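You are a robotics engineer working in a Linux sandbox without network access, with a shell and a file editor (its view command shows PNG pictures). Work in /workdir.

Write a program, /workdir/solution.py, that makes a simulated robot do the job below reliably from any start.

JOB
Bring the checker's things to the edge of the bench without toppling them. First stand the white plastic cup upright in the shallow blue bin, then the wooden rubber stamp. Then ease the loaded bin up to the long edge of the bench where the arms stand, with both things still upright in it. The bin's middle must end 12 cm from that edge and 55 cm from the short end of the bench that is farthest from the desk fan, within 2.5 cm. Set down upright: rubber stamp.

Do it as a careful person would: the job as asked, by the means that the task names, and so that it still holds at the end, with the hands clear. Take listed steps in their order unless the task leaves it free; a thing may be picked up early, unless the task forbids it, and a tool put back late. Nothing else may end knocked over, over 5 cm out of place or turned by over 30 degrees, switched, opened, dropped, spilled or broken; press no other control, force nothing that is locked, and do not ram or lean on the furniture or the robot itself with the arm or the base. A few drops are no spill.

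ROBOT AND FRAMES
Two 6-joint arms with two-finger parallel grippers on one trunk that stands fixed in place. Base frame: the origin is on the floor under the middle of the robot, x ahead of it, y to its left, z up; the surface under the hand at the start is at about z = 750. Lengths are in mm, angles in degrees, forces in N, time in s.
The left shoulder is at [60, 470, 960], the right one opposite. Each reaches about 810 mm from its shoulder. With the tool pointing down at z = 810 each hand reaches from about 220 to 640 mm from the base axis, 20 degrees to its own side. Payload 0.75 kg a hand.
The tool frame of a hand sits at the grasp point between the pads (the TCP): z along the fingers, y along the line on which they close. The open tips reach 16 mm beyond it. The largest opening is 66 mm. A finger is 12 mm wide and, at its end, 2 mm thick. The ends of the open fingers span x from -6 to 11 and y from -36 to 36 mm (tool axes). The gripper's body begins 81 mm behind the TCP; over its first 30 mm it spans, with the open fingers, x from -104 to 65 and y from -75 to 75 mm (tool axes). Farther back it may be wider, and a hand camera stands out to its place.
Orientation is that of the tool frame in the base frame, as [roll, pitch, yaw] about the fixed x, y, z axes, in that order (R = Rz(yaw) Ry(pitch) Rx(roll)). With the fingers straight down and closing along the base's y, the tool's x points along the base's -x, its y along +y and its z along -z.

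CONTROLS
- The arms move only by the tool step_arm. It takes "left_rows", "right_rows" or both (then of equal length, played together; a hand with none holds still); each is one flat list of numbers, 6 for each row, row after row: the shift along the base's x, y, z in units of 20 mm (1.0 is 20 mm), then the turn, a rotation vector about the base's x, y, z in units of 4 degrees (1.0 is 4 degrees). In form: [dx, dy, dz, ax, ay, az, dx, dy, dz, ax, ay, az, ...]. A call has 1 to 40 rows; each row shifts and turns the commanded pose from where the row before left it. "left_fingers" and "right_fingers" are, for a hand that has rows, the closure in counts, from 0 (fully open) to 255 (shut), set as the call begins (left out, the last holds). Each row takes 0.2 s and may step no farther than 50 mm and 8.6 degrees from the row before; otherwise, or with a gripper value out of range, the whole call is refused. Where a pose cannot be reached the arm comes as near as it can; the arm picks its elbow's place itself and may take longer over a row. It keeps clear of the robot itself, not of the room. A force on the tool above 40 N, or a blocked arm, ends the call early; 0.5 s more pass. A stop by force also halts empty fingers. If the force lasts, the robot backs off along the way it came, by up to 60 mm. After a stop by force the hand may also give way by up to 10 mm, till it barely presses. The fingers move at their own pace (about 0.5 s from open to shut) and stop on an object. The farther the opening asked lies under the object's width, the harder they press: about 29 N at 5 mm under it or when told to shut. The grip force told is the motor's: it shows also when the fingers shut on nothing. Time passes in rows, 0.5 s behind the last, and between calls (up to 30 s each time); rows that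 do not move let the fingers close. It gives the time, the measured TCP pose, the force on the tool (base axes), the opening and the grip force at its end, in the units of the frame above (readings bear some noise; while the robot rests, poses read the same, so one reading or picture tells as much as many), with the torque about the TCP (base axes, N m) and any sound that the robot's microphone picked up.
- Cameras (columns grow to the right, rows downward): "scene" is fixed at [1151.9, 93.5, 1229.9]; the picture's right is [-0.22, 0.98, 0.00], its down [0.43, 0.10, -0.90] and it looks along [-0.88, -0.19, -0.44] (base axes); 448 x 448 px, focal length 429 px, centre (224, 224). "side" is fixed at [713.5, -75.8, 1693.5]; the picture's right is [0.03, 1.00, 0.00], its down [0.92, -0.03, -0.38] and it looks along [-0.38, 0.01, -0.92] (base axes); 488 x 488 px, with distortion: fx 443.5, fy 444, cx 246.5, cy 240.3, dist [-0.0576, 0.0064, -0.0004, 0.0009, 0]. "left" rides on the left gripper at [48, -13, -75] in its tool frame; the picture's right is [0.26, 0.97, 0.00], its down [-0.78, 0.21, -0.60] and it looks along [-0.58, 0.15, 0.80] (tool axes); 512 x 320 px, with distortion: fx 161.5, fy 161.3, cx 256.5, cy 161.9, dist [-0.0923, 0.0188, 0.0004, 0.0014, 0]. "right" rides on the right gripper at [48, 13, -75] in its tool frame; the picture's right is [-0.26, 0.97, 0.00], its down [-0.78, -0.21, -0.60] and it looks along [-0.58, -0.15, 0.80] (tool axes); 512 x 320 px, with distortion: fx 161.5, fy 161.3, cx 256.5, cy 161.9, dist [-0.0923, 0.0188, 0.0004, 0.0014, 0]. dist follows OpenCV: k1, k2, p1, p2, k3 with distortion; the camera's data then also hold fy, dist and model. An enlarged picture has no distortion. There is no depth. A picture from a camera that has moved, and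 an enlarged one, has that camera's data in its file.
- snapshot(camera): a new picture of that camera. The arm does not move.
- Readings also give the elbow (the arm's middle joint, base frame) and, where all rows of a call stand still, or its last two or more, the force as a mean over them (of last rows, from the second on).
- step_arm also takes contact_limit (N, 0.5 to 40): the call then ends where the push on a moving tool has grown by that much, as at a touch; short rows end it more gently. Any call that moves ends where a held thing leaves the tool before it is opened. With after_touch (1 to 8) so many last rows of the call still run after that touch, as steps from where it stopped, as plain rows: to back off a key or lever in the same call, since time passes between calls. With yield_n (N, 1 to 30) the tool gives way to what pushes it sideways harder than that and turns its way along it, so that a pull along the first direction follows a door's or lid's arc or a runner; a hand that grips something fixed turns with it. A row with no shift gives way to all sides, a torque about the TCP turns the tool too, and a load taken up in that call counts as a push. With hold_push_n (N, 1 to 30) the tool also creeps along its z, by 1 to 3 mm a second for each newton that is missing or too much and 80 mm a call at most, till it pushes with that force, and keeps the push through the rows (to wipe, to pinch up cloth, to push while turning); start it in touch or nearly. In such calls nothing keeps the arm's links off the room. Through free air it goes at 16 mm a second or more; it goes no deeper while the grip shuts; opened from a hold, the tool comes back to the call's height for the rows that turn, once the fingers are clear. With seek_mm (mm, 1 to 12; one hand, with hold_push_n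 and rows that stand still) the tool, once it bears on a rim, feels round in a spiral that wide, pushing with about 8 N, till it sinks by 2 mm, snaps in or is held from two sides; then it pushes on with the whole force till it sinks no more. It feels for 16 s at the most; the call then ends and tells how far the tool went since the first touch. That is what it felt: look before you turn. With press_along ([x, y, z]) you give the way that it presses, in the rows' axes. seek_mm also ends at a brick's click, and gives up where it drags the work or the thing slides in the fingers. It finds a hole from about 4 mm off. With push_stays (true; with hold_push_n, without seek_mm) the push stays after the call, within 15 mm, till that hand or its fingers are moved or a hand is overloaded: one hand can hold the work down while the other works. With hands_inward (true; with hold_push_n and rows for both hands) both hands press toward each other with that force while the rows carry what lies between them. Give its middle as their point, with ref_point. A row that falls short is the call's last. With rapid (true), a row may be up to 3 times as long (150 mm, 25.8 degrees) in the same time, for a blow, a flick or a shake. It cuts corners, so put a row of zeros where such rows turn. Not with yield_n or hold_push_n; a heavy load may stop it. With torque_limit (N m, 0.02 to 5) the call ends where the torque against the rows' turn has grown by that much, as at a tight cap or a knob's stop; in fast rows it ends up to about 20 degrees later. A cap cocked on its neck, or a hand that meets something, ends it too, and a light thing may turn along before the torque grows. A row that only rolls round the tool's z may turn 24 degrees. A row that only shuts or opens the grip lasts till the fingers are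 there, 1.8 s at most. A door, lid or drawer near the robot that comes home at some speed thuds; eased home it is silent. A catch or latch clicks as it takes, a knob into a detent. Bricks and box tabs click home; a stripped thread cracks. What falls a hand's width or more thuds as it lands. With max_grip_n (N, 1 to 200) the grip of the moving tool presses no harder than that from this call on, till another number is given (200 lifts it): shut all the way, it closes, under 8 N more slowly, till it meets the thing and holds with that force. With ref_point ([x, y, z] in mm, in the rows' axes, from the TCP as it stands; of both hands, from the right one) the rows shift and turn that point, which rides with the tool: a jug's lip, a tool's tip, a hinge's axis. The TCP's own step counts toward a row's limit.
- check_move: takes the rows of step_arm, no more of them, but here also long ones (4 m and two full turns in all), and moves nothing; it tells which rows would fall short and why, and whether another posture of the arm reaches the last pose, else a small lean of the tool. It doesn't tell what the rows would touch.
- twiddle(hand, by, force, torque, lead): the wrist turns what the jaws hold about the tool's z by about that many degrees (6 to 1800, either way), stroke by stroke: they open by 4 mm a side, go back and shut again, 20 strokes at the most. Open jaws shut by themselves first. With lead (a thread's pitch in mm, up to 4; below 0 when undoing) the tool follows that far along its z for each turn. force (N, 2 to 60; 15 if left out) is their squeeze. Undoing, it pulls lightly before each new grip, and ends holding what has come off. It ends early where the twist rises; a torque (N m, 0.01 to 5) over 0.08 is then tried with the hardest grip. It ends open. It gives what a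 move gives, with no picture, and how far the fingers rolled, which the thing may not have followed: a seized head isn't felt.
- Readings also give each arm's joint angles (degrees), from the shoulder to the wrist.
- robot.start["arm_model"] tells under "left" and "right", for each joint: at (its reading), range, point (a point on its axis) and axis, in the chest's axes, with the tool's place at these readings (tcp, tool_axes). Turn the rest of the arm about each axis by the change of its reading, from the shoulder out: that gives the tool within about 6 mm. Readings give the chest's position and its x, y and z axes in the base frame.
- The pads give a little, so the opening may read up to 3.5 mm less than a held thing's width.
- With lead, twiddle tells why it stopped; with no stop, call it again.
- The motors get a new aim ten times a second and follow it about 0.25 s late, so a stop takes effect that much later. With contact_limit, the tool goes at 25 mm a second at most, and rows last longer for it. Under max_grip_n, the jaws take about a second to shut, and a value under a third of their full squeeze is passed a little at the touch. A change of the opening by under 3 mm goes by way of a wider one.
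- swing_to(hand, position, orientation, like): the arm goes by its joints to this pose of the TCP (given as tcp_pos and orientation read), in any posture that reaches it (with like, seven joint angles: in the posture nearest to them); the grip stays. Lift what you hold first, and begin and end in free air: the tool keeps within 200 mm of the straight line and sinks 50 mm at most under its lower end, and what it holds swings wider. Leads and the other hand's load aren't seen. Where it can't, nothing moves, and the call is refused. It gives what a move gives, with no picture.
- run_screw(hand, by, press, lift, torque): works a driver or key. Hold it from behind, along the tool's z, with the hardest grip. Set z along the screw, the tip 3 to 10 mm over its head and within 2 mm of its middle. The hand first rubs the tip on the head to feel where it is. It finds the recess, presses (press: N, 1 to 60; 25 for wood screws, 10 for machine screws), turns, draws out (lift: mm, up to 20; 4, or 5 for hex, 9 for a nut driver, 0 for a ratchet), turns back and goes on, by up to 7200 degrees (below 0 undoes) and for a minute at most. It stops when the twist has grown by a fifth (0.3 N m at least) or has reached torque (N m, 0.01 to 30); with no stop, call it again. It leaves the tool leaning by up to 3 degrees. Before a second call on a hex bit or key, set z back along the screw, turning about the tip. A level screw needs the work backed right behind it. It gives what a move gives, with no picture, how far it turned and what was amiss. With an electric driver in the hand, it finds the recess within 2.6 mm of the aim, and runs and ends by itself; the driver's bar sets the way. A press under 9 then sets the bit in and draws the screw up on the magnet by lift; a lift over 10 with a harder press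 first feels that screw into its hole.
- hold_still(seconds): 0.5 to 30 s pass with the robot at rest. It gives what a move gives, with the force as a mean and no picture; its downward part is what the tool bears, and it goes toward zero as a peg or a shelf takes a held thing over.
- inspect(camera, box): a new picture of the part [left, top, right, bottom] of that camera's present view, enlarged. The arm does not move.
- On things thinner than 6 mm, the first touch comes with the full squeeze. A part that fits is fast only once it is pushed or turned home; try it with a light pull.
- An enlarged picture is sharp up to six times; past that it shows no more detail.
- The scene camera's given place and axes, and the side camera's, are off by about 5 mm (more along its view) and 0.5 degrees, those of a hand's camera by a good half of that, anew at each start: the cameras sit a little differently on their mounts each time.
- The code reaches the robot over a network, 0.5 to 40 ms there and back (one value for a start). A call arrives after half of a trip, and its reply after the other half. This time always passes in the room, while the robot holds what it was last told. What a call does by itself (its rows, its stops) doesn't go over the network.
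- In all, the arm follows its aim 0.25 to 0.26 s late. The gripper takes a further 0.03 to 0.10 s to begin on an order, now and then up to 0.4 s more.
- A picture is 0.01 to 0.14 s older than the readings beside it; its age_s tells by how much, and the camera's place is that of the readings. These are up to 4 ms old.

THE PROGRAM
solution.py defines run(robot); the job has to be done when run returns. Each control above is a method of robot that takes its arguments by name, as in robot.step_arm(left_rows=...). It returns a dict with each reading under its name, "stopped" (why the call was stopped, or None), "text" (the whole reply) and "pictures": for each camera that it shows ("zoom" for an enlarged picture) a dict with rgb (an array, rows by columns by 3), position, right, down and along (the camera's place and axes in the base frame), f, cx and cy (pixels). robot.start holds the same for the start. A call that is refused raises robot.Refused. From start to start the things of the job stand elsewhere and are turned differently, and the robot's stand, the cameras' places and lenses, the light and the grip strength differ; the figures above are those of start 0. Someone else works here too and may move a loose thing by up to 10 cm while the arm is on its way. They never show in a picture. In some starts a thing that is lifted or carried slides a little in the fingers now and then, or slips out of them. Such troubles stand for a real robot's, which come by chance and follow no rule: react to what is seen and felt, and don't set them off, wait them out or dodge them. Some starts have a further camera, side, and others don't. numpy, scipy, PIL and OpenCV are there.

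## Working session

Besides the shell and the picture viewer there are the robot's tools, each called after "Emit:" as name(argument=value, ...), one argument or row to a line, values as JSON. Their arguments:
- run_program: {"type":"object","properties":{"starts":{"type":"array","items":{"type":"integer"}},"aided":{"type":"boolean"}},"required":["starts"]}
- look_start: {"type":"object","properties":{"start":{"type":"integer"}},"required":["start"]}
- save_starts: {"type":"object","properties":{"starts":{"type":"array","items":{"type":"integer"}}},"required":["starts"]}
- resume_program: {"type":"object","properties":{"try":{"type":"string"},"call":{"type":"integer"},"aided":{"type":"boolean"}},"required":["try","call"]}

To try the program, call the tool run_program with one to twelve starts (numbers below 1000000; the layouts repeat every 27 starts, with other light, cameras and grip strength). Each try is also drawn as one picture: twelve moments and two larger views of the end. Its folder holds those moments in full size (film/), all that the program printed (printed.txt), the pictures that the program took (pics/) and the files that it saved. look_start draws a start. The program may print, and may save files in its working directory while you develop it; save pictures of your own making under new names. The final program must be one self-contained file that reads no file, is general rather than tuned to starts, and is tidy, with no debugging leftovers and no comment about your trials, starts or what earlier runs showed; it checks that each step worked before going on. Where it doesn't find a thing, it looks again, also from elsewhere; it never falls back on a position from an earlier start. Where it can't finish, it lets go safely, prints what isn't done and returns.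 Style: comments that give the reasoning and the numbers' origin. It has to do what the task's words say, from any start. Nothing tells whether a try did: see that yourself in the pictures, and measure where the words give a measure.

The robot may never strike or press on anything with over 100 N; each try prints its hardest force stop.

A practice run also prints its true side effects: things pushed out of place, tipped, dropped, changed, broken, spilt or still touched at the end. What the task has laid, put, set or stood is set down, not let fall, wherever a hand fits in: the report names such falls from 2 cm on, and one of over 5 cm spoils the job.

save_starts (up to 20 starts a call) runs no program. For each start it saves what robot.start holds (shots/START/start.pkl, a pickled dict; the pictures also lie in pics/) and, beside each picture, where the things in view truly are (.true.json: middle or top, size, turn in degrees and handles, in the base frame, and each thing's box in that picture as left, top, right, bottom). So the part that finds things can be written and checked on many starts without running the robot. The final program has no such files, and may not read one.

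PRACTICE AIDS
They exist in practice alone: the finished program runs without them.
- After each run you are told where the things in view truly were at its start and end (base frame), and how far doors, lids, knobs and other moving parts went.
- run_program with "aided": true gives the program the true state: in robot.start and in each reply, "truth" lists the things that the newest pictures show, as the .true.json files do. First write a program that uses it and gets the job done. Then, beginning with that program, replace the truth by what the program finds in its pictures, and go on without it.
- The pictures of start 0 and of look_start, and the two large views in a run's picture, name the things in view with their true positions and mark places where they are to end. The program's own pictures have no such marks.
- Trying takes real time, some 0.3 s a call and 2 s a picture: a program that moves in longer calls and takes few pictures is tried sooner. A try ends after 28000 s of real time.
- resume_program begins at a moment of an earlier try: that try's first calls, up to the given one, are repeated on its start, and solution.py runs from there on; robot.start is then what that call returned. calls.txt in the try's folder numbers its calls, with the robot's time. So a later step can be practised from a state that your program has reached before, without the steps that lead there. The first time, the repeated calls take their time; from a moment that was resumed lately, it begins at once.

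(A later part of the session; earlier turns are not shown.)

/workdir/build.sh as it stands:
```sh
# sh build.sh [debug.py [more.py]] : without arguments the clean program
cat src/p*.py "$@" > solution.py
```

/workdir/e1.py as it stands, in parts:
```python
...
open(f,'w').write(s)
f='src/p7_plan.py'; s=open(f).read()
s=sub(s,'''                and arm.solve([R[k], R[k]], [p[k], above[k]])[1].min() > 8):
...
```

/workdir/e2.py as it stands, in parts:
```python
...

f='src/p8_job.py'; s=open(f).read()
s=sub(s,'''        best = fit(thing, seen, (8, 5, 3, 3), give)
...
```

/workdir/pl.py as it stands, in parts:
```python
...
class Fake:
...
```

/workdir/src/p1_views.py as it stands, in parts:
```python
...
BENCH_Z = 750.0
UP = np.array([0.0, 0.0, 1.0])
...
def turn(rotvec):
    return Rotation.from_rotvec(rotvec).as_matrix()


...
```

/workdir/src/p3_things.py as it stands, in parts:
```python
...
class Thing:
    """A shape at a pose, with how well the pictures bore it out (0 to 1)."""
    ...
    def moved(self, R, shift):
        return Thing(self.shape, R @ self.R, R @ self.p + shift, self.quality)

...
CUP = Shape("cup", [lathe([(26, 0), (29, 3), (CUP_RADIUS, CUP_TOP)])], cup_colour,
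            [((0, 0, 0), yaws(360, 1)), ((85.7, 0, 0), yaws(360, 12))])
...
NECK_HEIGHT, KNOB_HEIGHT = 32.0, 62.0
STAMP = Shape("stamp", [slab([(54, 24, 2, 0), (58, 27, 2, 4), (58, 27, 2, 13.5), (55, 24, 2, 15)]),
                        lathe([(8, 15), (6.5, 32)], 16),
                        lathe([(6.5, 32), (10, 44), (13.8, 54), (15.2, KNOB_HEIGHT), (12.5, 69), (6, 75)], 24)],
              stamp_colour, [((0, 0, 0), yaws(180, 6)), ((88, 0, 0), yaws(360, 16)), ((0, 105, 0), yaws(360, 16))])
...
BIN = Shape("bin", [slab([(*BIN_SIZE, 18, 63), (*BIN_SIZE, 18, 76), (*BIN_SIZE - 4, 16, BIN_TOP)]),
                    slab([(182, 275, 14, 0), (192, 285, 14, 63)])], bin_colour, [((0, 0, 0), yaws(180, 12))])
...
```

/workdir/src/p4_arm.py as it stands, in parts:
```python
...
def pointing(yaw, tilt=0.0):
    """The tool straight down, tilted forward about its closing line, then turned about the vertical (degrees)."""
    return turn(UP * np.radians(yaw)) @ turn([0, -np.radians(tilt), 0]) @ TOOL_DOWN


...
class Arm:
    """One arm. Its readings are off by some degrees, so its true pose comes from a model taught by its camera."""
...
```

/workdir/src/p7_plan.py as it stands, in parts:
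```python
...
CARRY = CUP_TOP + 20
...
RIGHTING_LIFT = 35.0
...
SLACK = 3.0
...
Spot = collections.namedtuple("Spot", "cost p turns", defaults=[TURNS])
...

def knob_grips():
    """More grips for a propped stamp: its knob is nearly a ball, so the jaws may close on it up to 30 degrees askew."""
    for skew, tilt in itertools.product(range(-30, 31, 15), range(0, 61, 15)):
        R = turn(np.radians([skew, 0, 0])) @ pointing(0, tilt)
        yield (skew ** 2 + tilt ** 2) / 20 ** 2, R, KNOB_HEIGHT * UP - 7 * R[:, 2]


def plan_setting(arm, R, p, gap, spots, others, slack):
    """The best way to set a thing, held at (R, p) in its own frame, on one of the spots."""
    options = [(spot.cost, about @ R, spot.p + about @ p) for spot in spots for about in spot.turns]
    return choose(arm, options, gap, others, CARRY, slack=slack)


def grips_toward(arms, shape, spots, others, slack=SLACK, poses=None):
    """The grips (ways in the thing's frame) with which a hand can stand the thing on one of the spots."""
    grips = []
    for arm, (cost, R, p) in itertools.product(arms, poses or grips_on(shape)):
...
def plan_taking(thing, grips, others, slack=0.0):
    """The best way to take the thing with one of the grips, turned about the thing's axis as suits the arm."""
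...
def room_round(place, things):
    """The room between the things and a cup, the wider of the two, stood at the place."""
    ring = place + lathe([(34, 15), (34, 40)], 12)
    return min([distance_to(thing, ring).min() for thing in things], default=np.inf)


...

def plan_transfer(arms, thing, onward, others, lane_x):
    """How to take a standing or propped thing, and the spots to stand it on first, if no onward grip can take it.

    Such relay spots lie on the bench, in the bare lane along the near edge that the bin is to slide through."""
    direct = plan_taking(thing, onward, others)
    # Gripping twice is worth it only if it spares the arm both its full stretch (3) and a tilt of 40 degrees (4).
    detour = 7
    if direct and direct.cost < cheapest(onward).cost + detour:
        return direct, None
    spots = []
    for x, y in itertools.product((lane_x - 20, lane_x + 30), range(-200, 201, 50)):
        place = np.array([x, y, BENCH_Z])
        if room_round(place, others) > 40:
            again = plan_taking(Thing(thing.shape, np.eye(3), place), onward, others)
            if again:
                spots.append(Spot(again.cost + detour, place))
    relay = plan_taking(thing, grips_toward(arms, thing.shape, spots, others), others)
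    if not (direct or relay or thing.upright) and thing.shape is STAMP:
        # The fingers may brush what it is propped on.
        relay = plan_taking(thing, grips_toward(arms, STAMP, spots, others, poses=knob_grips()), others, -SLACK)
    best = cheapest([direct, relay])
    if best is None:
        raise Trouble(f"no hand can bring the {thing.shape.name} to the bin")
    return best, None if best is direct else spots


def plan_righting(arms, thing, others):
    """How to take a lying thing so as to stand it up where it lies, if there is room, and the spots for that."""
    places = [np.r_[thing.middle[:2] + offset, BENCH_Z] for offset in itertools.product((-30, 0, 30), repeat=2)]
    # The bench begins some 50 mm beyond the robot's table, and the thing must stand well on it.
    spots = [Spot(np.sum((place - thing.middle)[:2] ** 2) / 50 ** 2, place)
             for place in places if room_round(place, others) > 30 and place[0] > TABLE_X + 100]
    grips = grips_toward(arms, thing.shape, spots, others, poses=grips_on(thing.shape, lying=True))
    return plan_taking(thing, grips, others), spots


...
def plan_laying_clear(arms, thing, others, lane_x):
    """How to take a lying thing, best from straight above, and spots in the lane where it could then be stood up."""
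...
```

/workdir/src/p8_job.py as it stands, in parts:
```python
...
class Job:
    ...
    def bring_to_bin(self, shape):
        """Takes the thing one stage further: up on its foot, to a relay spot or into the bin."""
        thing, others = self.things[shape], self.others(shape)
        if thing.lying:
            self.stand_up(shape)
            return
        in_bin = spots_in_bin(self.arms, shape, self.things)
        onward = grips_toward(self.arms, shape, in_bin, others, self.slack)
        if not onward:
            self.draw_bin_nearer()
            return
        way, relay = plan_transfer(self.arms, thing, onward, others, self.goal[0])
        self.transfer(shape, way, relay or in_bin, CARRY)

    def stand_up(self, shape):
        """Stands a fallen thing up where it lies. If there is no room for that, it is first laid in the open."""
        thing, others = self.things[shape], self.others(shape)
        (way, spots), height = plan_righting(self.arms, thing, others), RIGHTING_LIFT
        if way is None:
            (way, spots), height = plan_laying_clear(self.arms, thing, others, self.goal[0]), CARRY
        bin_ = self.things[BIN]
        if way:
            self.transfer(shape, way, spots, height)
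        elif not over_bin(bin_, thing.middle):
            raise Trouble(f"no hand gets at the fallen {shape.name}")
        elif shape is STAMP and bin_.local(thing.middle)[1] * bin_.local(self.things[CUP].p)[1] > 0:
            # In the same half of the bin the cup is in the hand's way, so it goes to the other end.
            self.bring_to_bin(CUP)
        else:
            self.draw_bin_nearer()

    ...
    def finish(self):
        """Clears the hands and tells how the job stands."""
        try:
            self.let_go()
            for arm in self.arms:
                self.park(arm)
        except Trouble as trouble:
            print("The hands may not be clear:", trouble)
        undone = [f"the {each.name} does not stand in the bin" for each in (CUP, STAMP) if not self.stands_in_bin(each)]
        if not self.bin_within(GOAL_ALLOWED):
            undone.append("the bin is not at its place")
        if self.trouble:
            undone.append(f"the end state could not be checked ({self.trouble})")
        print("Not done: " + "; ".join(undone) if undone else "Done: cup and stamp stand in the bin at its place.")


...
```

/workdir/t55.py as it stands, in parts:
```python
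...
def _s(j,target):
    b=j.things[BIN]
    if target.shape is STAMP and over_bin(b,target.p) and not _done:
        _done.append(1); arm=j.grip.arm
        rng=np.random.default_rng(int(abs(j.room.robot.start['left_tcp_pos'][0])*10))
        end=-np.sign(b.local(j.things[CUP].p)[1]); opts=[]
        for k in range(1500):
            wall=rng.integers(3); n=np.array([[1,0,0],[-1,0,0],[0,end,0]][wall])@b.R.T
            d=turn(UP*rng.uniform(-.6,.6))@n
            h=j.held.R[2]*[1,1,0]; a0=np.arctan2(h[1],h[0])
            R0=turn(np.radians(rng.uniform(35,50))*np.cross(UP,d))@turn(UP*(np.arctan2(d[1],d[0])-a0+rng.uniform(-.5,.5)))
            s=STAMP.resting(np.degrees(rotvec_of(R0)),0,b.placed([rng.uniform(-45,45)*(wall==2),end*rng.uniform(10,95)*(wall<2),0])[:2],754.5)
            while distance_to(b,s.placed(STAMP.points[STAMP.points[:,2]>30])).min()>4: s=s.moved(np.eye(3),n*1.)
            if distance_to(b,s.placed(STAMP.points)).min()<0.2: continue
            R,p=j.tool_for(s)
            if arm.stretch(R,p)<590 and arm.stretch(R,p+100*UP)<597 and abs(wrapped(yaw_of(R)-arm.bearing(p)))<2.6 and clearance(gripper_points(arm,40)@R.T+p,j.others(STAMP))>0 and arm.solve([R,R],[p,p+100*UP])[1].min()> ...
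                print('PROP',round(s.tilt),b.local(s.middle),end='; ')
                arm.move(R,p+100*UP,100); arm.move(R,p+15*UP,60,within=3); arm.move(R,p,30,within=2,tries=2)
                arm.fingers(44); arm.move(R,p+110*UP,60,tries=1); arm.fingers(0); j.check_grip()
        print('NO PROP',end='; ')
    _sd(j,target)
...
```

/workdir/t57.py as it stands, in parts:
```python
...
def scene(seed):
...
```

```bash
cd /workdir; python3 - <<'E'
def rep(p,*pairs):
    s=open(p).read()
    for a,b in pairs:
        assert s.count(a)==1,(p,a,s.count(a)); s=s.replace(a,b)
    open(p,'w').write(s)
rep('src/p7_plan.py',
('''def knob_grips():
    """More grips for a propped stamp: its knob is nearly a ball, so the jaws may close on it up to 30 degrees askew."""
    for skew, tilt in itertools.product(range(-30, 31, 15), range(0, 61, 15)):
        R = turn(np.radians([skew, 0, 0])) @ pointing(0, tilt)
        yield (skew ** 2 + tilt ** 2) / 20 ** 2, R, KNOB_HEIGHT * UP - 7 * R[:, 2]


''',''),
('''    if not (direct or relay or thing.upright) and thing.shape is STAMP:
        # The fingers may brush what it is propped on.
        relay = plan_taking(thing, grips_toward(arms, STAMP, spots, others, poses=knob_grips()), others, -SLACK)
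''',''),
('''def plan_transfer(arms, thing, onward, others, lane_x):
    """How to take a standing or propped thing, and the spots to stand it on first, if no onward grip can take it.

    Such relay spots lie on the bench, in the bare lane along the near edge that the bin is to slide through."""
''','''def free_in_lane(lane_x, others):
    """Free places between the arms, in the bare lane along the near edge that the bin is to slide through."""
    places = itertools.product((lane_x - 20, lane_x + 30), range(-200, 201, 50), [BENCH_Z])
    return [place for place in map(np.array, places) if room_round(place, others) > 40]


def plan_transfer(arms, thing, onward, others, lane_x):
    """How to take a standing thing, and the spots on the bench to stand it on first, if no onward grip can take it."""
'''),
('''    for x, y in itertools.product((lane_x - 20, lane_x + 30), range(-200, 201, 50)):
        place = np.array([x, y, BENCH_Z])
        if room_round(place, others) > 40:
            again = plan_taking(Thing(thing.shape, np.eye(3), place), onward, others)
            if again:
                spots.append(Spot(again.cost + detour, place))
''','''    for place in free_in_lane(lane_x, others):
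        again = plan_taking(Thing(thing.shape, np.eye(3), place), onward, others)
        if again:
            spots.append(Spot(again.cost + detour, place))
'''),
('''def plan_righting(arms, thing, others):''','''def knob_grips():
    """Grips by the fingertips on the stamp's knob. It is nearly a ball, so the jaws may close 30 degrees askew."""
    for skew, tilt in itertools.product(range(-30, 31, 15), range(0, 61, 15)):
        R = turn(np.radians([skew, 0, 0])) @ pointing(0, tilt)
        yield (skew ** 2 + tilt ** 2) / 20 ** 2, R, KNOB_HEIGHT * UP - 9 * R[:, 2]


def plan_unpropping(arms, thing, others, lane_x):
    """How to take a propped thing, and spots in the lane to stand it on."""
    spots = [Spot(0, place) for place in free_in_lane(lane_x, others)]
    grips = grips_toward(arms, thing.shape, spots, others, poses=knob_grips() if thing.shape is STAMP else None)
    # It touches what it is propped on, so the fingers may have to do without their 5 mm of room.
    return plan_taking(thing, grips, others) or plan_taking(thing, grips, others, -5), spots


def plan_righting(arms, thing, others):'''))
rep('src/p8_job.py',
('''        if thing.lying:
            self.stand_up(shape)''','''        if not thing.upright:
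            self.stand_up(shape)'''),
('''        """Stands a fallen thing up where it lies. If there is no room for that, it is first laid in the open."""
        thing, others = self.things[shape], self.others(shape)
        (way, spots), height = plan_righting(self.arms, thing, others), RIGHTING_LIFT
        if way is None:
            (way, spots), height = plan_laying_clear(self.arms, thing, others, self.goal[0]), CARRY
        bin_ = self.things[BIN]
''','''        """Stands a fallen thing up where it lies. If it is propped or hemmed in, it is first brought into the open."""
        thing, others, bin_ = self.things[shape], self.others(shape), self.things[BIN]
        way, spots = plan_righting(self.arms, thing, others) if thing.lying else (None, None)
        height = RIGHTING_LIFT if way else CARRY
        if way is None:
            way, spots = (plan_laying_clear if thing.lying else plan_unpropping)(self.arms, thing, others, self.goal[0])
'''))
E
grep -n "STRETCH - slack" src/p7_plan.py; cat > t58.py <<'E'
from t57 import *
def one(seed):
    st,things,lane=scene(seed)
    arms=[Arm(Fake(st),k,dict(st)) for k in('left','right')]
    for k in range(6):
        s=things[STAMP]; others=[things[BIN],things[CUP]]
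        if things[BIN].p[0]<lane: return -1,tuple(np.sign(np.rint(s.R[:2,2]*1.2)))
        if plan_unpropping(arms,s,others,lane)[0]: return k,()
        things={a:t.moved(np.eye(3),np.array([-60.,0,0])) for a,t in things.items()}
if __name__=='__main__':
    t=time.time(); print(collections.Counter(mp.Pool(2).map(one,range(40),1)),time.time()-t)
E
python3 t58.py
```

```text
104:        if (stretch[k] < STRETCH - slack and abs(roll[k]) < np.radians(150)
Counter({(0, ()): 12, (2, ()): 9, (1, ()): 8, (3, ()): 3, (-1, (np.float64(0.0), np.float64(1.0))): 2, (-1, (np.float64(1.0), np.float64(-1.0))): 2, (-1, (np.float64(-1.0), np.float64(1.0))): 2, (-1, (np.float64(1.0), np.float64(1.0))): 1, (-1, (np.float64(1.0), np.float64(0.0))): 1}) 104.97355937957764
```

```bash
cd /workdir; sed -i 's/rng.uniform(35,50)/rng.uniform(48,58)/' t55.py; sh build.sh debug.py t55.py; python3 -c "import solution"; awk 'length>120' src/*.py
```

```text
(no output)
```

Emit:
run_program(
  starts=[10,14,6],
  aided=true,
)

```text
start 10: the program ran to its end; ended at 375 s after 338 calls; force stops 0; side effects: none; picture: runs/057_start10/film.png
truly, at the start (base frame, mm): reject cup middle [296.0, -191.0, 800.0], turned 1.0 degrees; shallow blue bin top [509.0, -31.0, 754.0], turned -180.0 degrees; rubber stamp middle [366.0, 191.0, 788.0], turned 119.0 degrees; shallow bin middle [509.0, -31.0, 789.0], turned -180.0 degrees; bare bench strip top [370.0, -50.0, 750.0], turned 90.0 degrees; nozzle cap middle [635.0, -315.0, 838.0], turned 65.0 degrees; dial middle [555.0, 300.0, 798.0], turned to 0.0 degrees (shut 0.0, open 355.0); fresh glue bottle middle [635.0, -315.0, 798.0], turned 65.0 degrees; clockwork timer middle [555.0, 300.0, 767.0], turned -110.0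 degrees; nozzle cap middle [700.0, -370.0, 838.0], turned 115.0 degrees; fresh glue bottle middle [700.0, -370.0, 798.0], turned 115.0 degrees
truly, at the end (base frame, mm): reject cup middle [338.0, 90.0, 804.0], turned 15.0 degrees; shallow blue bin top [357.0, 178.0, 754.0], turned 179.0 degrees; rubber stamp middle [317.0, 249.0, 792.0], turned 150.0 degrees; shallow bin middle [357.0, 178.0, 789.0], turned 179.0 degrees; bare bench strip top [370.0, -50.0, 750.0], turned 90.0 degrees; bench scale tare button middle [579.0, -595.0, 769.0], slid to -0.0 (shut 0.0, open 2.0); batch card middle [570.0, 440.0, 751.0], turned 94.0 degrees; ink pad middle [595.0, 585.0, 758.0], turned 90.0 degrees; dial middle [555.0, 300.0, 798.0], turned to 0.0 degrees (shut 0.0, open 355.0)
truly, parts that move: dial turns from 0 (shut) to 355 (open) degrees: 0 at the start, 0 to 0 on the way, 0 at the end; bench scale tare button slides from 0 (shut) to 2 (open) mm: -0 at the start, -0 to -0 on the way, -0 at the end; desk fan vanes turns from 0 (shut) to 180 (open) degrees: 0 at the start, 0 to 0 on the way, 0 at the end
PROP 49 [ 16.6 104.   40.5]; Looking again: the stamp is not in the grip
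seen tilt 43 q 0.73; KNOB; seen tilt 0 q 0.80; seen tilt 0 q 0.78; Done: cup and stamp stand in the bin at its place.
goal [362.9 175.2] bin [361.1 178.6]

start 14: the program ran to its end; ended at 403 s after 360 calls; force stops 0; side effects: none; picture: runs/057_start14/film.png
truly, at the start (base frame, mm): reject cup middle [321.0, -305.0, 800.0], turned 92.0 degrees; shallow blue bin top [556.0, 31.0, 754.0], turned 180.0 degrees; rubber stamp middle [367.0, 360.0, 788.0], turned -47.0 degrees; shallow bin middle [556.0, 31.0, 789.0], turned 180.0 degrees; bare bench strip top [320.0, 0.0, 750.0], turned 90.0 degrees; dial middle [505.0, 350.0, 798.0], turned to 0.0 degrees (shut 0.0, open 355.0); clockwork timer middle [505.0, 350.0, 767.0], turned -110.0 degrees; batch card middle [520.0, 490.0, 751.0], turned 94.0 degrees; plastic flower middle [723.0, 420.0, 752.0], turned 153.0 degrees; nozzle cap middle [585.0, -265.0, 838.0], turned 65.0 degrees; sponge middle [675.0, 550.0, 766.0]; ink pad middle [545.0, 635.0, 758.0], turned 90.0 degrees; plastic flower middle [766.0, 390.0, 752.0], turned 12.0 degrees; fresh glue bottle middle [585.0, -265.0, 798.0], turned 65.0 degrees; plastic flower middle [786.0, 397.0, 752.0], turned -35.0 degrees; plain toy head middle [808.0, 255.0, 779.0], turned -61.0 degrees
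truly, at the end (base frame, mm): reject cup middle [343.0, 161.0, 804.0], turned 135.0 degrees; shallow blue bin top [313.0, 225.0, 754.0], turned -178.0 degrees; rubber stamp middle [330.0, 268.0, 792.0], turned -132.0 degrees; shallow bin middle [313.0, 225.0, 789.0], turned -178.0 degrees; bare bench strip top [320.0, 0.0, 750.0], turned 90.0 degrees; bench scale tare button middle [529.0, -545.0, 769.0], slid to -0.0 (shut 0.0, open 2.0); batch card middle [520.0, 490.0, 751.0], turned 94.0 degrees; dial middle [505.0, 350.0, 798.0], turned to 0.0 degrees (shut 0.0, open 355.0); ink pad middle [545.0, 635.0, 758.0], turned 90.0 degrees; clockwork timer middle [505.0, 350.0, 767.0], turned -110.0 degrees; desk fan middle [593.0, -814.0, 949.0], turned 155.0 degrees; bench scale middle [615.0, -490.0, 759.0], turned -90.0 degrees; desk fan speed dial middle [623.0, -751.0, 797.0], turned to 0.0 degrees (shut 0.0, open 120.0)
truly, parts that move: dial turns from 0 (shut) to 355 (open) degrees: 0 at the start, 0 to 0 on the way, 0 at the end; bench scale tare button slides from 0 (shut) to 2 (open) mm: -0 at the start, -0 to -0 on the way, -0 at the end; desk fan vanes turns from 0 (shut) to 180 (open) degrees: 0 at the start, 0 to 0 on the way, 0 at the end; desk fan speed dial turns from 0 (shut) to 120 (open) degrees: 0 at the start, 0 to 0 on the way, 0 at the end
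PROP 51 [-57.   53.1  48.7]; Looking again: the stamp is not in the grip
seen tilt 37 q 0.69; KNOB; seen tilt 2 q 0.82; seen tilt 0 q 0.77; Done: cup and stamp stand in the bin at its place.
goal [314.9 227.4] bin [312.3 226.7]

start 6: the program ran to its end; ended at 369 s after 333 calls; force stops 0; side effects: none; picture: runs/057_start6/film.png
truly, at the start (base frame, mm): reject cup middle [295.0, -202.0, 800.0], turned 145.0 degrees; shallow blue bin top [534.0, 8.0, 754.0], turned 180.0 degrees; rubber stamp middle [306.0, 191.0, 788.0], turned -140.0 degrees; shallow bin middle [534.0, 8.0, 789.0], turned 180.0 degrees; bare bench strip top [370.0, -50.0, 750.0], turned 90.0 degrees; dial middle [555.0, 300.0, 798.0], turned to 0.0 degrees (shut 0.0, open 355.0); clockwork timer middle [555.0, 300.0, 767.0], turned -110.0 degrees; batch card middle [570.0, 440.0, 751.0], turned 94.0 degrees; nozzle cap middle [635.0, -315.0, 838.0], turned 65.0 degrees; fresh glue bottle middle [635.0, -315.0, 798.0], turned 65.0 degrees
truly, at the end (base frame, mm): reject cup middle [342.0, 91.0, 804.0], turned 144.0 degrees; shallow blue bin top [358.0, 181.0, 754.0], turned -179.0 degrees; rubber stamp middle [378.0, 226.0, 792.0], turned -176.0 degrees; shallow bin middle [358.0, 181.0, 789.0], turned -179.0 degrees; bare bench strip top [370.0, -50.0, 750.0], turned 90.0 degrees; batch card middle [570.0, 440.0, 751.0], turned 94.0 degrees; ink pad middle [595.0, 585.0, 758.0], turned 90.0 degrees; dial middle [555.0, 300.0, 798.0], turned to 0.0 degrees (shut 0.0, open 355.0)
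truly, parts that move: dial turns from 0 (shut) to 355 (open) degrees: 0 at the start, 0 to 0 on the way, 0 at the end; bench scale tare button slides from 0 (shut) to 2 (open) mm: -0 at the start, -0 to -0 on the way, -0 at the end; desk fan vanes turns from 0 (shut) to 180 (open) degrees: 0 at the start, 0 to 0 on the way, 0 at the end
PROP 52 [-54.   42.4  48.8]; Looking again: the stamp is not in the grip
seen tilt 36 q 0.71; KNOB; seen tilt 0 q 0.77; seen tilt 0 q 0.69; Done: cup and stamp stand in the bin at its place.
goal [359.  177.1] bin [358.1 181.4]
```

```bash
cd /workdir; sed -i 's/the end state could not be checked ({self.trouble})/the last step failed ({self.trouble}), so the end state is unchecked/' src/p8_job.py; sh build.sh; python3 -c "import solution"; awk 'length>120' solution.py; python3 -m pyflakes solution.py 2>/dev/null; grep -n -i "debug\|trial\|start [0-9]\|run [0-9]\|open(\|pickle\|truth" solution.py; md5sum solution.py; cp solution.py old/solution_ctx9.py; cat score.py | head -30
```

```text
dec0186f7bf9c7f03bbbd95f8c1bbb7e  solution.py
import glob,sys,re,numpy as np
print(glob.glob('runs/%s*'%sys.argv[1])[:1], __import__('os').listdir(glob.glob('runs/%s*'%sys.argv[1])[0])[-6:])
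```

Emit:
run_program(
  starts=[188,189,190,191,192,193,194,195,196,197,198,199],
)

```text
start 188: the program ran to its end; ended at 234 s after 200 calls; force stops 0; side effects: none; picture: runs/058_start188/film.png
truly, at the start (base frame, mm): reject cup middle [335.0, -234.0, 800.0], turned 169.0 degrees; shallow blue bin top [552.0, -180.0, 754.0], turned 180.0 degrees; rubber stamp middle [357.0, 78.0, 788.0], turned -110.0 degrees; shallow bin middle [552.0, -180.0, 789.0], turned 180.0 degrees; bare bench strip top [370.0, -100.0, 750.0], turned 90.0 degrees; nozzle cap middle [635.0, -365.0, 838.0], turned 65.0 degrees; dial middle [555.0, 250.0, 798.0], turned to 0.0 degrees (shut 0.0, open 355.0); fresh glue bottle middle [635.0, -365.0, 798.0], turned 65.0 degrees; clockwork timer middle [555.0, 250.0, 767.0], turned -110.0 degrees; nozzle cap middle [700.0, -420.0, 838.0], turned 115.0 degrees; fresh glue bottle middle [700.0, -420.0, 798.0], turned 115.0 degrees
truly, at the end (base frame, mm): reject cup middle [319.0, 34.0, 804.0], turned 148.0 degrees; shallow blue bin top [359.0, 126.0, 754.0], turned 179.0 degrees; rubber stamp middle [337.0, 166.0, 792.0], turned -137.0 degrees; shallow bin middle [359.0, 126.0, 789.0], turned 179.0 degrees; bare bench strip top [370.0, -100.0, 750.0], turned 90.0 degrees; bench scale tare button middle [579.0, -645.0, 769.0], slid to -0.0 (shut 0.0, open 2.0); ink pad middle [595.0, 535.0, 758.0], turned 90.0 degrees; batch card middle [570.0, 390.0, 751.0], turned 94.0 degrees; nozzle cap middle [635.0, -365.0, 838.0], turned 65.0 degrees
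truly, parts that move: dial turns from 0 (shut) to 355 (open) degrees: 0 at the start, 0 to 0 on the way, 0 at the end; bench scale tare button slides from 0 (shut) to 2 (open) mm: -0 at the start, -0 to -0 on the way, -0 at the end
Done: cup and stamp stand in the bin at its place.

start 189: the program ran to its end; ended at 225 s after 198 calls; force stops 0; side effects: none; picture: runs/058_start189/film.png
truly, at the start (base frame, mm): reject cup middle [475.0, -343.0, 800.0], turned 58.0 degrees; shallow blue bin top [555.0, -13.0, 754.0], turned 180.0 degrees; rubber stamp middle [398.0, 232.0, 788.0], turned 142.0 degrees; shallow bin middle [555.0, -13.0, 789.0], turned 180.0 degrees; bare bench strip top [370.0, -100.0, 750.0], turned 90.0 degrees; dial middle [555.0, 250.0, 798.0], turned to 0.0 degrees (shut 0.0, open 355.0); clockwork timer middle [555.0, 250.0, 767.0], turned -110.0 degrees; nozzle cap middle [635.0, -365.0, 838.0], turned 65.0 degrees; batch card middle [570.0, 390.0, 751.0], turned 94.0 degrees; fresh glue bottle middle [635.0, -365.0, 798.0], turned 65.0 degrees; nozzle cap middle [700.0, -420.0, 838.0], turned 115.0 degrees
truly, at the end (base frame, mm): reject cup middle [340.0, 39.0, 804.0], turned 98.0 degrees; shallow blue bin top [359.0, 128.0, 754.0], turned 179.0 degrees; rubber stamp middle [321.0, 218.0, 792.0], turned 134.0 degrees; shallow bin middle [359.0, 128.0, 789.0], turned 179.0 degrees; bare bench strip top [370.0, -100.0, 750.0], turned 90.0 degrees; ink pad middle [595.0, 535.0, 758.0], turned 90.0 degrees; nozzle cap middle [635.0, -365.0, 838.0], turned 65.0 degrees; batch card middle [570.0, 390.0, 751.0], turned 94.0 degrees
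truly, parts that move: dial turns from 0 (shut) to 355 (open) degrees: 0 at the start, 0 to 0 on the way, 0 at the end; bench scale tare button slides from 0 (shut) to 2 (open) mm: -0 at the start, -0 to -0 on the way, -0 at the end
Done: cup and stamp stand in the bin at its place.

start 190: the program ran to its end; ended at 286 s after 268 calls; force stops 0; side effects: none; picture: runs/058_start190/film.png
truly, at the start (base frame, mm): reject cup middle [426.0, -432.0, 800.0], turned -8.0 degrees; shallow blue bin top [567.0, -171.0, 754.0], turned 180.0 degrees; rubber stamp middle [359.0, 212.0, 788.0], turned 106.0 degrees; shallow bin middle [567.0, -171.0, 789.0], turned 180.0 degrees; bare bench strip top [370.0, -150.0, 750.0], turned 90.0 degrees; nozzle cap middle [635.0, -415.0, 838.0], turned 65.0 degrees; fresh glue bottle middle [635.0, -415.0, 798.0], turned 65.0 degrees; nozzle cap middle [700.0, -470.0, 838.0], turned 115.0 degrees; fresh glue bottle middle [700.0, -470.0, 798.0], turned 115.0 degrees; dial middle [555.0, 200.0, 798.0], turned to 0.0 degrees (shut 0.0, open 355.0); clockwork timer middle [555.0, 200.0, 767.0], turned -110.0 degrees; tyre bag middle [793.0, -362.0, 775.0]; flask lid middle [893.0, -245.0, 947.0], turned 90.0 degrees
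truly, at the end (base frame, mm): reject cup middle [381.0, -18.0, 804.0], turned 29.0 degrees; shallow blue bin top [358.0, 73.0, 754.0], turned 179.0 degrees; rubber stamp middle [316.0, 93.0, 792.0], turned 60.0 degrees; shallow bin middle [358.0, 73.0, 789.0], turned 179.0 degrees; bare bench strip top [370.0, -150.0, 750.0], turned 90.0 degrees; bench scale tare button middle [579.0, -695.0, 769.0], slid to -0.0 (shut 0.0, open 2.0); nozzle cap middle [635.0, -415.0, 838.0], turned 65.0 degrees; ink pad middle [595.0, 485.0, 758.0], turned 90.0 degrees
truly, parts that move: dial turns from 0 (shut) to 355 (open) degrees: 0 at the start, 0 to 0 on the way, 0 at the end; bench scale tare button slides from 0 (shut) to 2 (open) mm: -0 at the start, -0 to -0 on the way, -0 at the end
Done: cup and stamp stand in the bin at its place.

start 191: the program ran to its end; ended at 228 s after 194 calls; force stops 0; side effects: none; picture: runs/058_start191/film.png
truly, at the start (base frame, mm): reject cup middle [477.0, -367.0, 800.0], turned -57.0 degrees; shallow blue bin top [545.0, -66.0, 754.0], turned -180.0 degrees; rubber stamp middle [337.0, 293.0, 788.0], turned 65.0 degrees; shallow bin middle [545.0, -66.0, 789.0], turned -180.0 degrees; bare bench strip top [370.0, -100.0, 750.0], turned 90.0 degrees; dial middle [555.0, 250.0, 798.0], turned to 0.0 degrees (shut 0.0, open 355.0); clockwork timer middle [555.0, 250.0, 767.0], turned -110.0 degrees; nozzle cap middle [635.0, -365.0, 838.0], turned 65.0 degrees; batch card middle [570.0, 390.0, 751.0], turned 94.0 degrees
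truly, at the end (base frame, mm): reject cup middle [316.0, 41.0, 804.0], turned -47.0 degrees; shallow blue bin top [356.0, 127.0, 754.0], turned 179.0 degrees; rubber stamp middle [352.0, 197.0, 792.0], turned 88.0 degrees; shallow bin middle [356.0, 127.0, 789.0], turned 179.0 degrees; bare bench strip top [370.0, -100.0, 750.0], turned 90.0 degrees; bench scale tare button middle [579.0, -645.0, 769.0], slid to -0.0 (shut 0.0, open 2.0); ink pad middle [595.0, 535.0, 758.0], turned 90.0 degrees; batch card middle [570.0, 390.0, 751.0], turned 94.0 degrees; nozzle cap middle [635.0, -365.0, 838.0], turned 65.0 degrees
truly, parts that move: dial turns from 0 (shut) to 355 (open) degrees: 0 at the start, 0 to 0 on the way, 0 at the end; bench scale tare button slides from 0 (shut) to 2 (open) mm: -0 at the start, -0 to -0 on the way, -0 at the end
Done: cup and stamp stand in the bin at its place.

start 192: the program ran to its end; ended at 292 s after 265 calls; force stops 0; side effects: none; picture: runs/058_start192/film.png
truly, at the start (base frame, mm): reject cup middle [299.0, -192.0, 800.0], turned -3.0 degrees; shallow blue bin top [578.0, -143.0, 754.0], turned -180.0 degrees; rubber stamp middle [340.0, 204.0, 788.0], turned 15.0 degrees; shallow bin middle [578.0, -143.0, 789.0], turned -180.0 degrees; bare bench strip top [370.0, -150.0, 750.0], turned 90.0 degrees; dial middle [555.0, 200.0, 798.0], turned to 0.0 degrees (shut 0.0, open 355.0); clockwork timer middle [555.0, 200.0, 767.0], turned -110.0 degrees; nozzle cap middle [635.0, -415.0, 838.0], turned 65.0 degrees; batch card middle [570.0, 340.0, 751.0], turned 94.0 degrees; fresh glue bottle middle [635.0, -415.0, 798.0], turned 65.0 degrees
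truly, at the end (base frame, mm): reject cup middle [337.0, -9.0, 804.0], turned 0.0 degrees; shallow blue bin top [354.0, 81.0, 754.0], turned 180.0 degrees; rubber stamp middle [309.0, 102.0, 792.0], turned -45.0 degrees; shallow bin middle [354.0, 81.0, 789.0], turned 180.0 degrees; bare bench strip top [370.0, -150.0, 750.0], turned 90.0 degrees; nozzle cap middle [635.0, -415.0, 838.0], turned 65.0 degrees; bench scale tare button middle [579.0, -695.0, 769.0], slid to -0.0 (shut 0.0, open 2.0); ink pad middle [595.0, 485.0, 758.0], turned 90.0 degrees
truly, parts that move: dial turns from 0 (shut) to 355 (open) degrees: 0 at the start, 0 to 0 on the way, 0 at the end; bench scale tare button slides from 0 (shut) to 2 (open) mm: -0 at the start, -0 to -0 on the way, -0 at the end
Done: cup and stamp stand in the bin at its place.

start 193: the program ran to its end; ended at 289 s after 257 calls; force stops 0; side effects: none; picture: runs/058_start193/film.png
truly, at the start (base frame, mm): reject cup middle [328.0, -334.0, 800.0], turned -3.0 degrees; shallow blue bin top [617.0, -82.0, 754.0], turned 180.0 degrees; rubber stamp middle [493.0, 209.0, 788.0], turned -69.0 degrees; shallow bin middle [617.0, -82.0, 789.0], turned 180.0 degrees; bare bench strip top [420.0, -100.0, 750.0], turned 90.0 degrees; dial middle [605.0, 250.0, 798.0], turned to 0.0 degrees (shut 0.0, open 355.0); clockwork timer middle [605.0, 250.0, 767.0], turned -110.0 degrees
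truly, at the end (base frame, mm): reject cup middle [448.0, 39.0, 804.0], turned 14.0 degrees; shallow blue bin top [407.0, 129.0, 754.0], turned 179.0 degrees; rubber stamp middle [365.0, 61.0, 792.0], turned -120.0 degrees; shallow bin middle [407.0, 129.0, 789.0], turned 179.0 degrees; bare bench strip top [420.0, -100.0, 750.0], turned 90.0 degrees; bench scale tare button middle [629.0, -645.0, 769.0], slid to -0.0 (shut 0.0, open 2.0)
truly, parts that move: dial turns from 0 (shut) to 355 (open) degrees: 0 at the start, 0 to 0 on the way, 0 at the end; bench scale tare button slides from 0 (shut) to 2 (open) mm: -0 at the start, -0 to -0 on the way, -0 at the end
Done: cup and stamp stand in the bin at its place.

start 194: the program ran to its end; ended at 268 s after 244 calls; force stops 0; side effects: none; picture: runs/058_start194/film.png
truly, at the start (base frame, mm): reject cup middle [330.0, -339.0, 800.0], turned 129.0 degrees; shallow blue bin top [653.0, -225.0, 754.0], turned 180.0 degrees; rubber stamp middle [357.0, 139.0, 788.0], turned 91.0 degrees; shallow bin middle [653.0, -225.0, 789.0], turned 180.0 degrees; bare bench strip top [370.0, -250.0, 750.0], turned 90.0 degrees; dial middle [555.0, 100.0, 798.0], turned to 0.0 degrees (shut 0.0, open 355.0); clockwork timer middle [555.0, 100.0, 767.0], turned -110.0 degrees; batch card middle [570.0, 240.0, 751.0], turned 94.0 degrees; nozzle cap middle [635.0, -515.0, 838.0], turned 65.0 degrees
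truly, at the end (base frame, mm): reject cup middle [314.0, -106.0, 804.0], turned 138.0 degrees; shallow blue bin top [356.0, -17.0, 754.0], turned 177.0 degrees; rubber stamp middle [372.0, 5.0, 792.0], turned 59.0 degrees; shallow bin middle [356.0, -17.0, 789.0], turned 177.0 degrees; bare bench strip top [370.0, -250.0, 750.0], turned 90.0 degrees; nozzle cap middle [635.0, -515.0, 838.0], turned 65.0 degrees; fresh glue bottle middle [635.0, -515.0, 798.0], turned 65.0 degrees; nozzle cap middle [700.0, -570.0, 838.0], turned 115.0 degrees
truly, parts that move: dial turns from 0 (shut) to 355 (open) degrees: 0 at the start, 0 to 0 on the way, 0 at the end
Done: cup and stamp stand in the bin at its place.

start 195: the program ran to its end; ended at 245 s after 220 calls; force stops 0; side effects: none; picture: runs/058_start195/film.png
truly, at the start (base frame, mm): reject cup middle [295.0, -202.0, 800.0], turned 145.0 degrees; shallow blue bin top [534.0, 8.0, 754.0], turned 180.0 degrees; rubber stamp middle [306.0, 191.0, 788.0], turned -140.0 degrees; shallow bin middle [534.0, 8.0, 789.0], turned 180.0 degrees; bare bench strip top [370.0, -50.0, 750.0], turned 90.0 degrees; dial middle [555.0, 300.0, 798.0], turned to 0.0 degrees (shut 0.0, open 355.0); clockwork timer middle [555.0, 300.0, 767.0], turned -110.0 degrees; nozzle cap middle [635.0, -315.0, 838.0], turned 65.0 degrees; fresh glue bottle middle [635.0, -315.0, 798.0], turned 65.0 degrees
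truly, at the end (base frame, mm): reject cup middle [340.0, 90.0, 804.0], turned 174.0 degrees; shallow blue bin top [356.0, 181.0, 754.0], turned -179.0 degrees; rubber stamp middle [307.0, 253.0, 792.0], turned -122.0 degrees; shallow bin middle [356.0, 181.0, 789.0], turned -179.0 degrees; bare bench strip top [370.0, -50.0, 750.0], turned 90.0 degrees; batch card middle [570.0, 440.0, 751.0], turned 94.0 degrees; ink pad middle [595.0, 585.0, 758.0], turned 90.0 degrees; dial middle [555.0, 300.0, 798.0], turned to 0.0 degrees (shut 0.0, open 355.0)
truly, parts that move: dial turns from 0 (shut) to 355 (open) degrees: 0 at the start, 0 to 0 on the way, 0 at the end; bench scale tare button slides from 0 (shut) to 2 (open) mm: -0 at the start, -0 to -0 on the way, -0 at the end; desk fan vanes turns from 0 (shut) to 180 (open) degrees: 0 at the start, 0 to 0 on the way, 0 at the end
Done: cup and stamp stand in the bin at its place.

start 196: the program ran to its end; ended at 230 s after 201 calls; force stops 0; side effects: none; picture: runs/058_start196/film.png
truly, at the start (base frame, mm): reject cup middle [348.0, -407.0, 800.0], turned 71.0 degrees; shallow blue bin top [583.0, -116.0, 754.0], turned 180.0 degrees; rubber stamp middle [346.0, 29.0, 788.0], turned -156.0 degrees; shallow bin middle [583.0, -116.0, 789.0], turned 180.0 degrees; bare bench strip top [320.0, -150.0, 750.0], turned 90.0 degrees; nozzle cap middle [585.0, -415.0, 838.0], turned 65.0 degrees; dial middle [505.0, 200.0, 798.0], turned to 0.0 degrees (shut 0.0, open 355.0); clockwork timer middle [505.0, 200.0, 767.0], turned -110.0 degrees; fresh glue bottle middle [585.0, -415.0, 798.0], turned 65.0 degrees; nozzle cap middle [650.0, -470.0, 838.0], turned 115.0 degrees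; fresh glue bottle middle [650.0, -470.0, 798.0], turned 115.0 degrees; batch card middle [520.0, 340.0, 751.0], turned 94.0 degrees; tyre bag middle [743.0, -362.0, 775.0]; flask lid middle [843.0, -245.0, 947.0], turned 90.0 degrees; bench scale middle [615.0, -640.0, 759.0], turned -90.0 degrees
truly, at the end (base frame, mm): reject cup middle [272.0, -9.0, 804.0], turned 82.0 degrees; shallow blue bin top [312.0, 79.0, 754.0], turned 179.0 degrees; rubber stamp middle [311.0, 124.0, 792.0], turned -168.0 degrees; shallow bin middle [312.0, 79.0, 789.0], turned 179.0 degrees; bare bench strip top [320.0, -150.0, 750.0], turned 90.0 degrees; nozzle cap middle [585.0, -415.0, 838.0], turned 65.0 degrees; ink pad middle [545.0, 485.0, 758.0], turned 90.0 degrees; nozzle cap middle [650.0, -470.0, 838.0], turned 115.0 degrees; fresh glue bottle middle [585.0, -415.0, 798.0], turned 65.0 degrees; batch card middle [520.0, 340.0, 751.0], turned 94.0 degrees; bench scale middle [615.0, -640.0, 759.0], turned -90.0 degrees; fresh glue bottle middle [650.0, -470.0, 798.0], turned 115.0 degrees
truly, parts that move: dial turns from 0 (shut) to 355 (open) degrees: 0 at the start, 0 to 0 on the way, 0 at the end; bench scale tare button slides from 0 (shut) to 2 (open) mm: -0 at the start, -0 to -0 on the way, -0 at the end
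Done: cup and stamp stand in the bin at its place.

start 197: the program ran to its end; ended at 287 s after 251 calls; force stops 0; side effects: none; picture: runs/058_start197/film.png
truly, at the start (base frame, mm): reject cup middle [294.0, -189.0, 800.0], turned -74.0 degrees; shallow blue bin top [611.0, -108.0, 754.0], turned 180.0 degrees; rubber stamp middle [359.0, 264.0, 788.0], turned 83.0 degrees; shallow bin middle [611.0, -108.0, 789.0], turned 180.0 degrees; bare bench strip top [370.0, -100.0, 750.0], turned 90.0 degrees; dial middle [555.0, 250.0, 798.0], turned to 0.0 degrees (shut 0.0, open 355.0); clockwork timer middle [555.0, 250.0, 767.0], turned -110.0 degrees; nozzle cap middle [635.0, -365.0, 838.0], turned 65.0 degrees; batch card middle [570.0, 390.0, 751.0], turned 94.0 degrees
truly, at the end (base frame, mm): reject cup middle [382.0, 41.0, 804.0], turned -40.0 degrees; shallow blue bin top [357.0, 127.0, 754.0], turned 179.0 degrees; rubber stamp middle [316.0, 104.0, 792.0], turned 14.0 degrees; shallow bin middle [357.0, 127.0, 789.0], turned 179.0 degrees; bare bench strip top [370.0, -100.0, 750.0], turned 90.0 degrees; ink pad middle [595.0, 535.0, 758.0], turned 90.0 degrees; batch card middle [570.0, 390.0, 751.0], turned 94.0 degrees; nozzle cap middle [635.0, -365.0, 838.0], turned 65.0 degrees
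truly, parts that move: dial turns from 0 (shut) to 355 (open) degrees: 0 at the start, 0 to 0 on the way, 0 at the end; bench scale tare button slides from 0 (shut) to 2 (open) mm: -0 at the start, -0 to -0 on the way, -0 at the end
Done: cup and stamp stand in the bin at its place.

start 198: the program ran to its end; ended at 290 s after 258 calls; force stops 0; side effects: none; picture: runs/058_start198/film.png
truly, at the start (base frame, mm): reject cup middle [395.0, -250.0, 800.0], turned 107.0 degrees; shallow blue bin top [599.0, -51.0, 754.0], turned 180.0 degrees; rubber stamp middle [340.0, 151.0, 788.0], turned -151.0 degrees; shallow bin middle [599.0, -51.0, 789.0], turned 180.0 degrees; bare bench strip top [370.0, -100.0, 750.0], turned 90.0 degrees; nozzle cap middle [635.0, -365.0, 838.0], turned 65.0 degrees; dial middle [555.0, 250.0, 798.0], turned to 0.0 degrees (shut 0.0, open 355.0); fresh glue bottle middle [635.0, -365.0, 798.0], turned 65.0 degrees; clockwork timer middle [555.0, 250.0, 767.0], turned -110.0 degrees; nozzle cap middle [700.0, -420.0, 838.0], turned 115.0 degrees
truly, at the end (base frame, mm): reject cup middle [402.0, 37.0, 804.0], turned 110.0 degrees; shallow blue bin top [359.0, 128.0, 754.0], turned 179.0 degrees; rubber stamp middle [316.0, 59.0, 792.0], turned 164.0 degrees; shallow bin middle [359.0, 128.0, 789.0], turned 179.0 degrees; bare bench strip top [370.0, -100.0, 750.0], turned 90.0 degrees; ink pad middle [595.0, 535.0, 758.0], turned 90.0 degrees; nozzle cap middle [635.0, -365.0, 838.0], turned 65.0 degrees; batch card middle [570.0, 390.0, 751.0], turned 94.0 degrees
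truly, parts that move: dial turns from 0 (shut) to 355 (open) degrees: 0 at the start, 0 to 0 on the way, 0 at the end; bench scale tare button slides from 0 (shut) to 2 (open) mm: -0 at the start, -0 to -0 on the way, -0 at the end
Done: cup and stamp stand in the bin at its place.

start 199: the program ran to its end; ended at 230 s after 202 calls; force stops 0; side effects: none; picture: runs/058_start199/film.png
truly, at the start (base frame, mm): reject cup middle [296.0, -191.0, 800.0], turned 1.0 degrees; shallow blue bin top [509.0, -31.0, 754.0], turned 180.0 degrees; rubber stamp middle [366.0, 191.0, 788.0], turned 119.0 degrees; shallow bin middle [509.0, -31.0, 789.0], turned 180.0 degrees; bare bench strip top [370.0, -50.0, 750.0], turned 90.0 degrees; dial middle [555.0, 300.0, 798.0], turned to 0.0 degrees (shut 0.0, open 355.0); clockwork timer middle [555.0, 300.0, 767.0], turned -110.0 degrees; nozzle cap middle [635.0, -315.0, 838.0], turned 65.0 degrees; fresh glue bottle middle [635.0, -315.0, 798.0], turned 65.0 degrees
truly, at the end (base frame, mm): reject cup middle [341.0, 98.0, 804.0], turned 8.0 degrees; shallow blue bin top [357.0, 180.0, 754.0], turned 179.0 degrees; rubber stamp middle [318.0, 252.0, 792.0], turned 136.0 degrees; shallow bin middle [357.0, 180.0, 789.0], turned 179.0 degrees; bare bench strip top [370.0, -50.0, 750.0], turned 90.0 degrees; batch card middle [570.0, 440.0, 751.0], turned 94.0 degrees; ink pad middle [595.0, 585.0, 758.0], turned 90.0 degrees; dial middle [555.0, 300.0, 798.0], turned to 0.0 degrees (shut 0.0, open 355.0)
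truly, parts that move: dial turns from 0 (shut) to 355 (open) degrees: 0 at the start, 0 to 0 on the way, 0 at the end; bench scale tare button slides from 0 (shut) to 2 (open) mm: -0 at the start, -0 to -0 on the way, -0 at the end; desk fan vanes turns from 0 (shut) to 180 (open) degrees: 0 at the start, 0 to 0 on the way, 0 at the end
Done: cup and stamp stand in the bin at its place.
```

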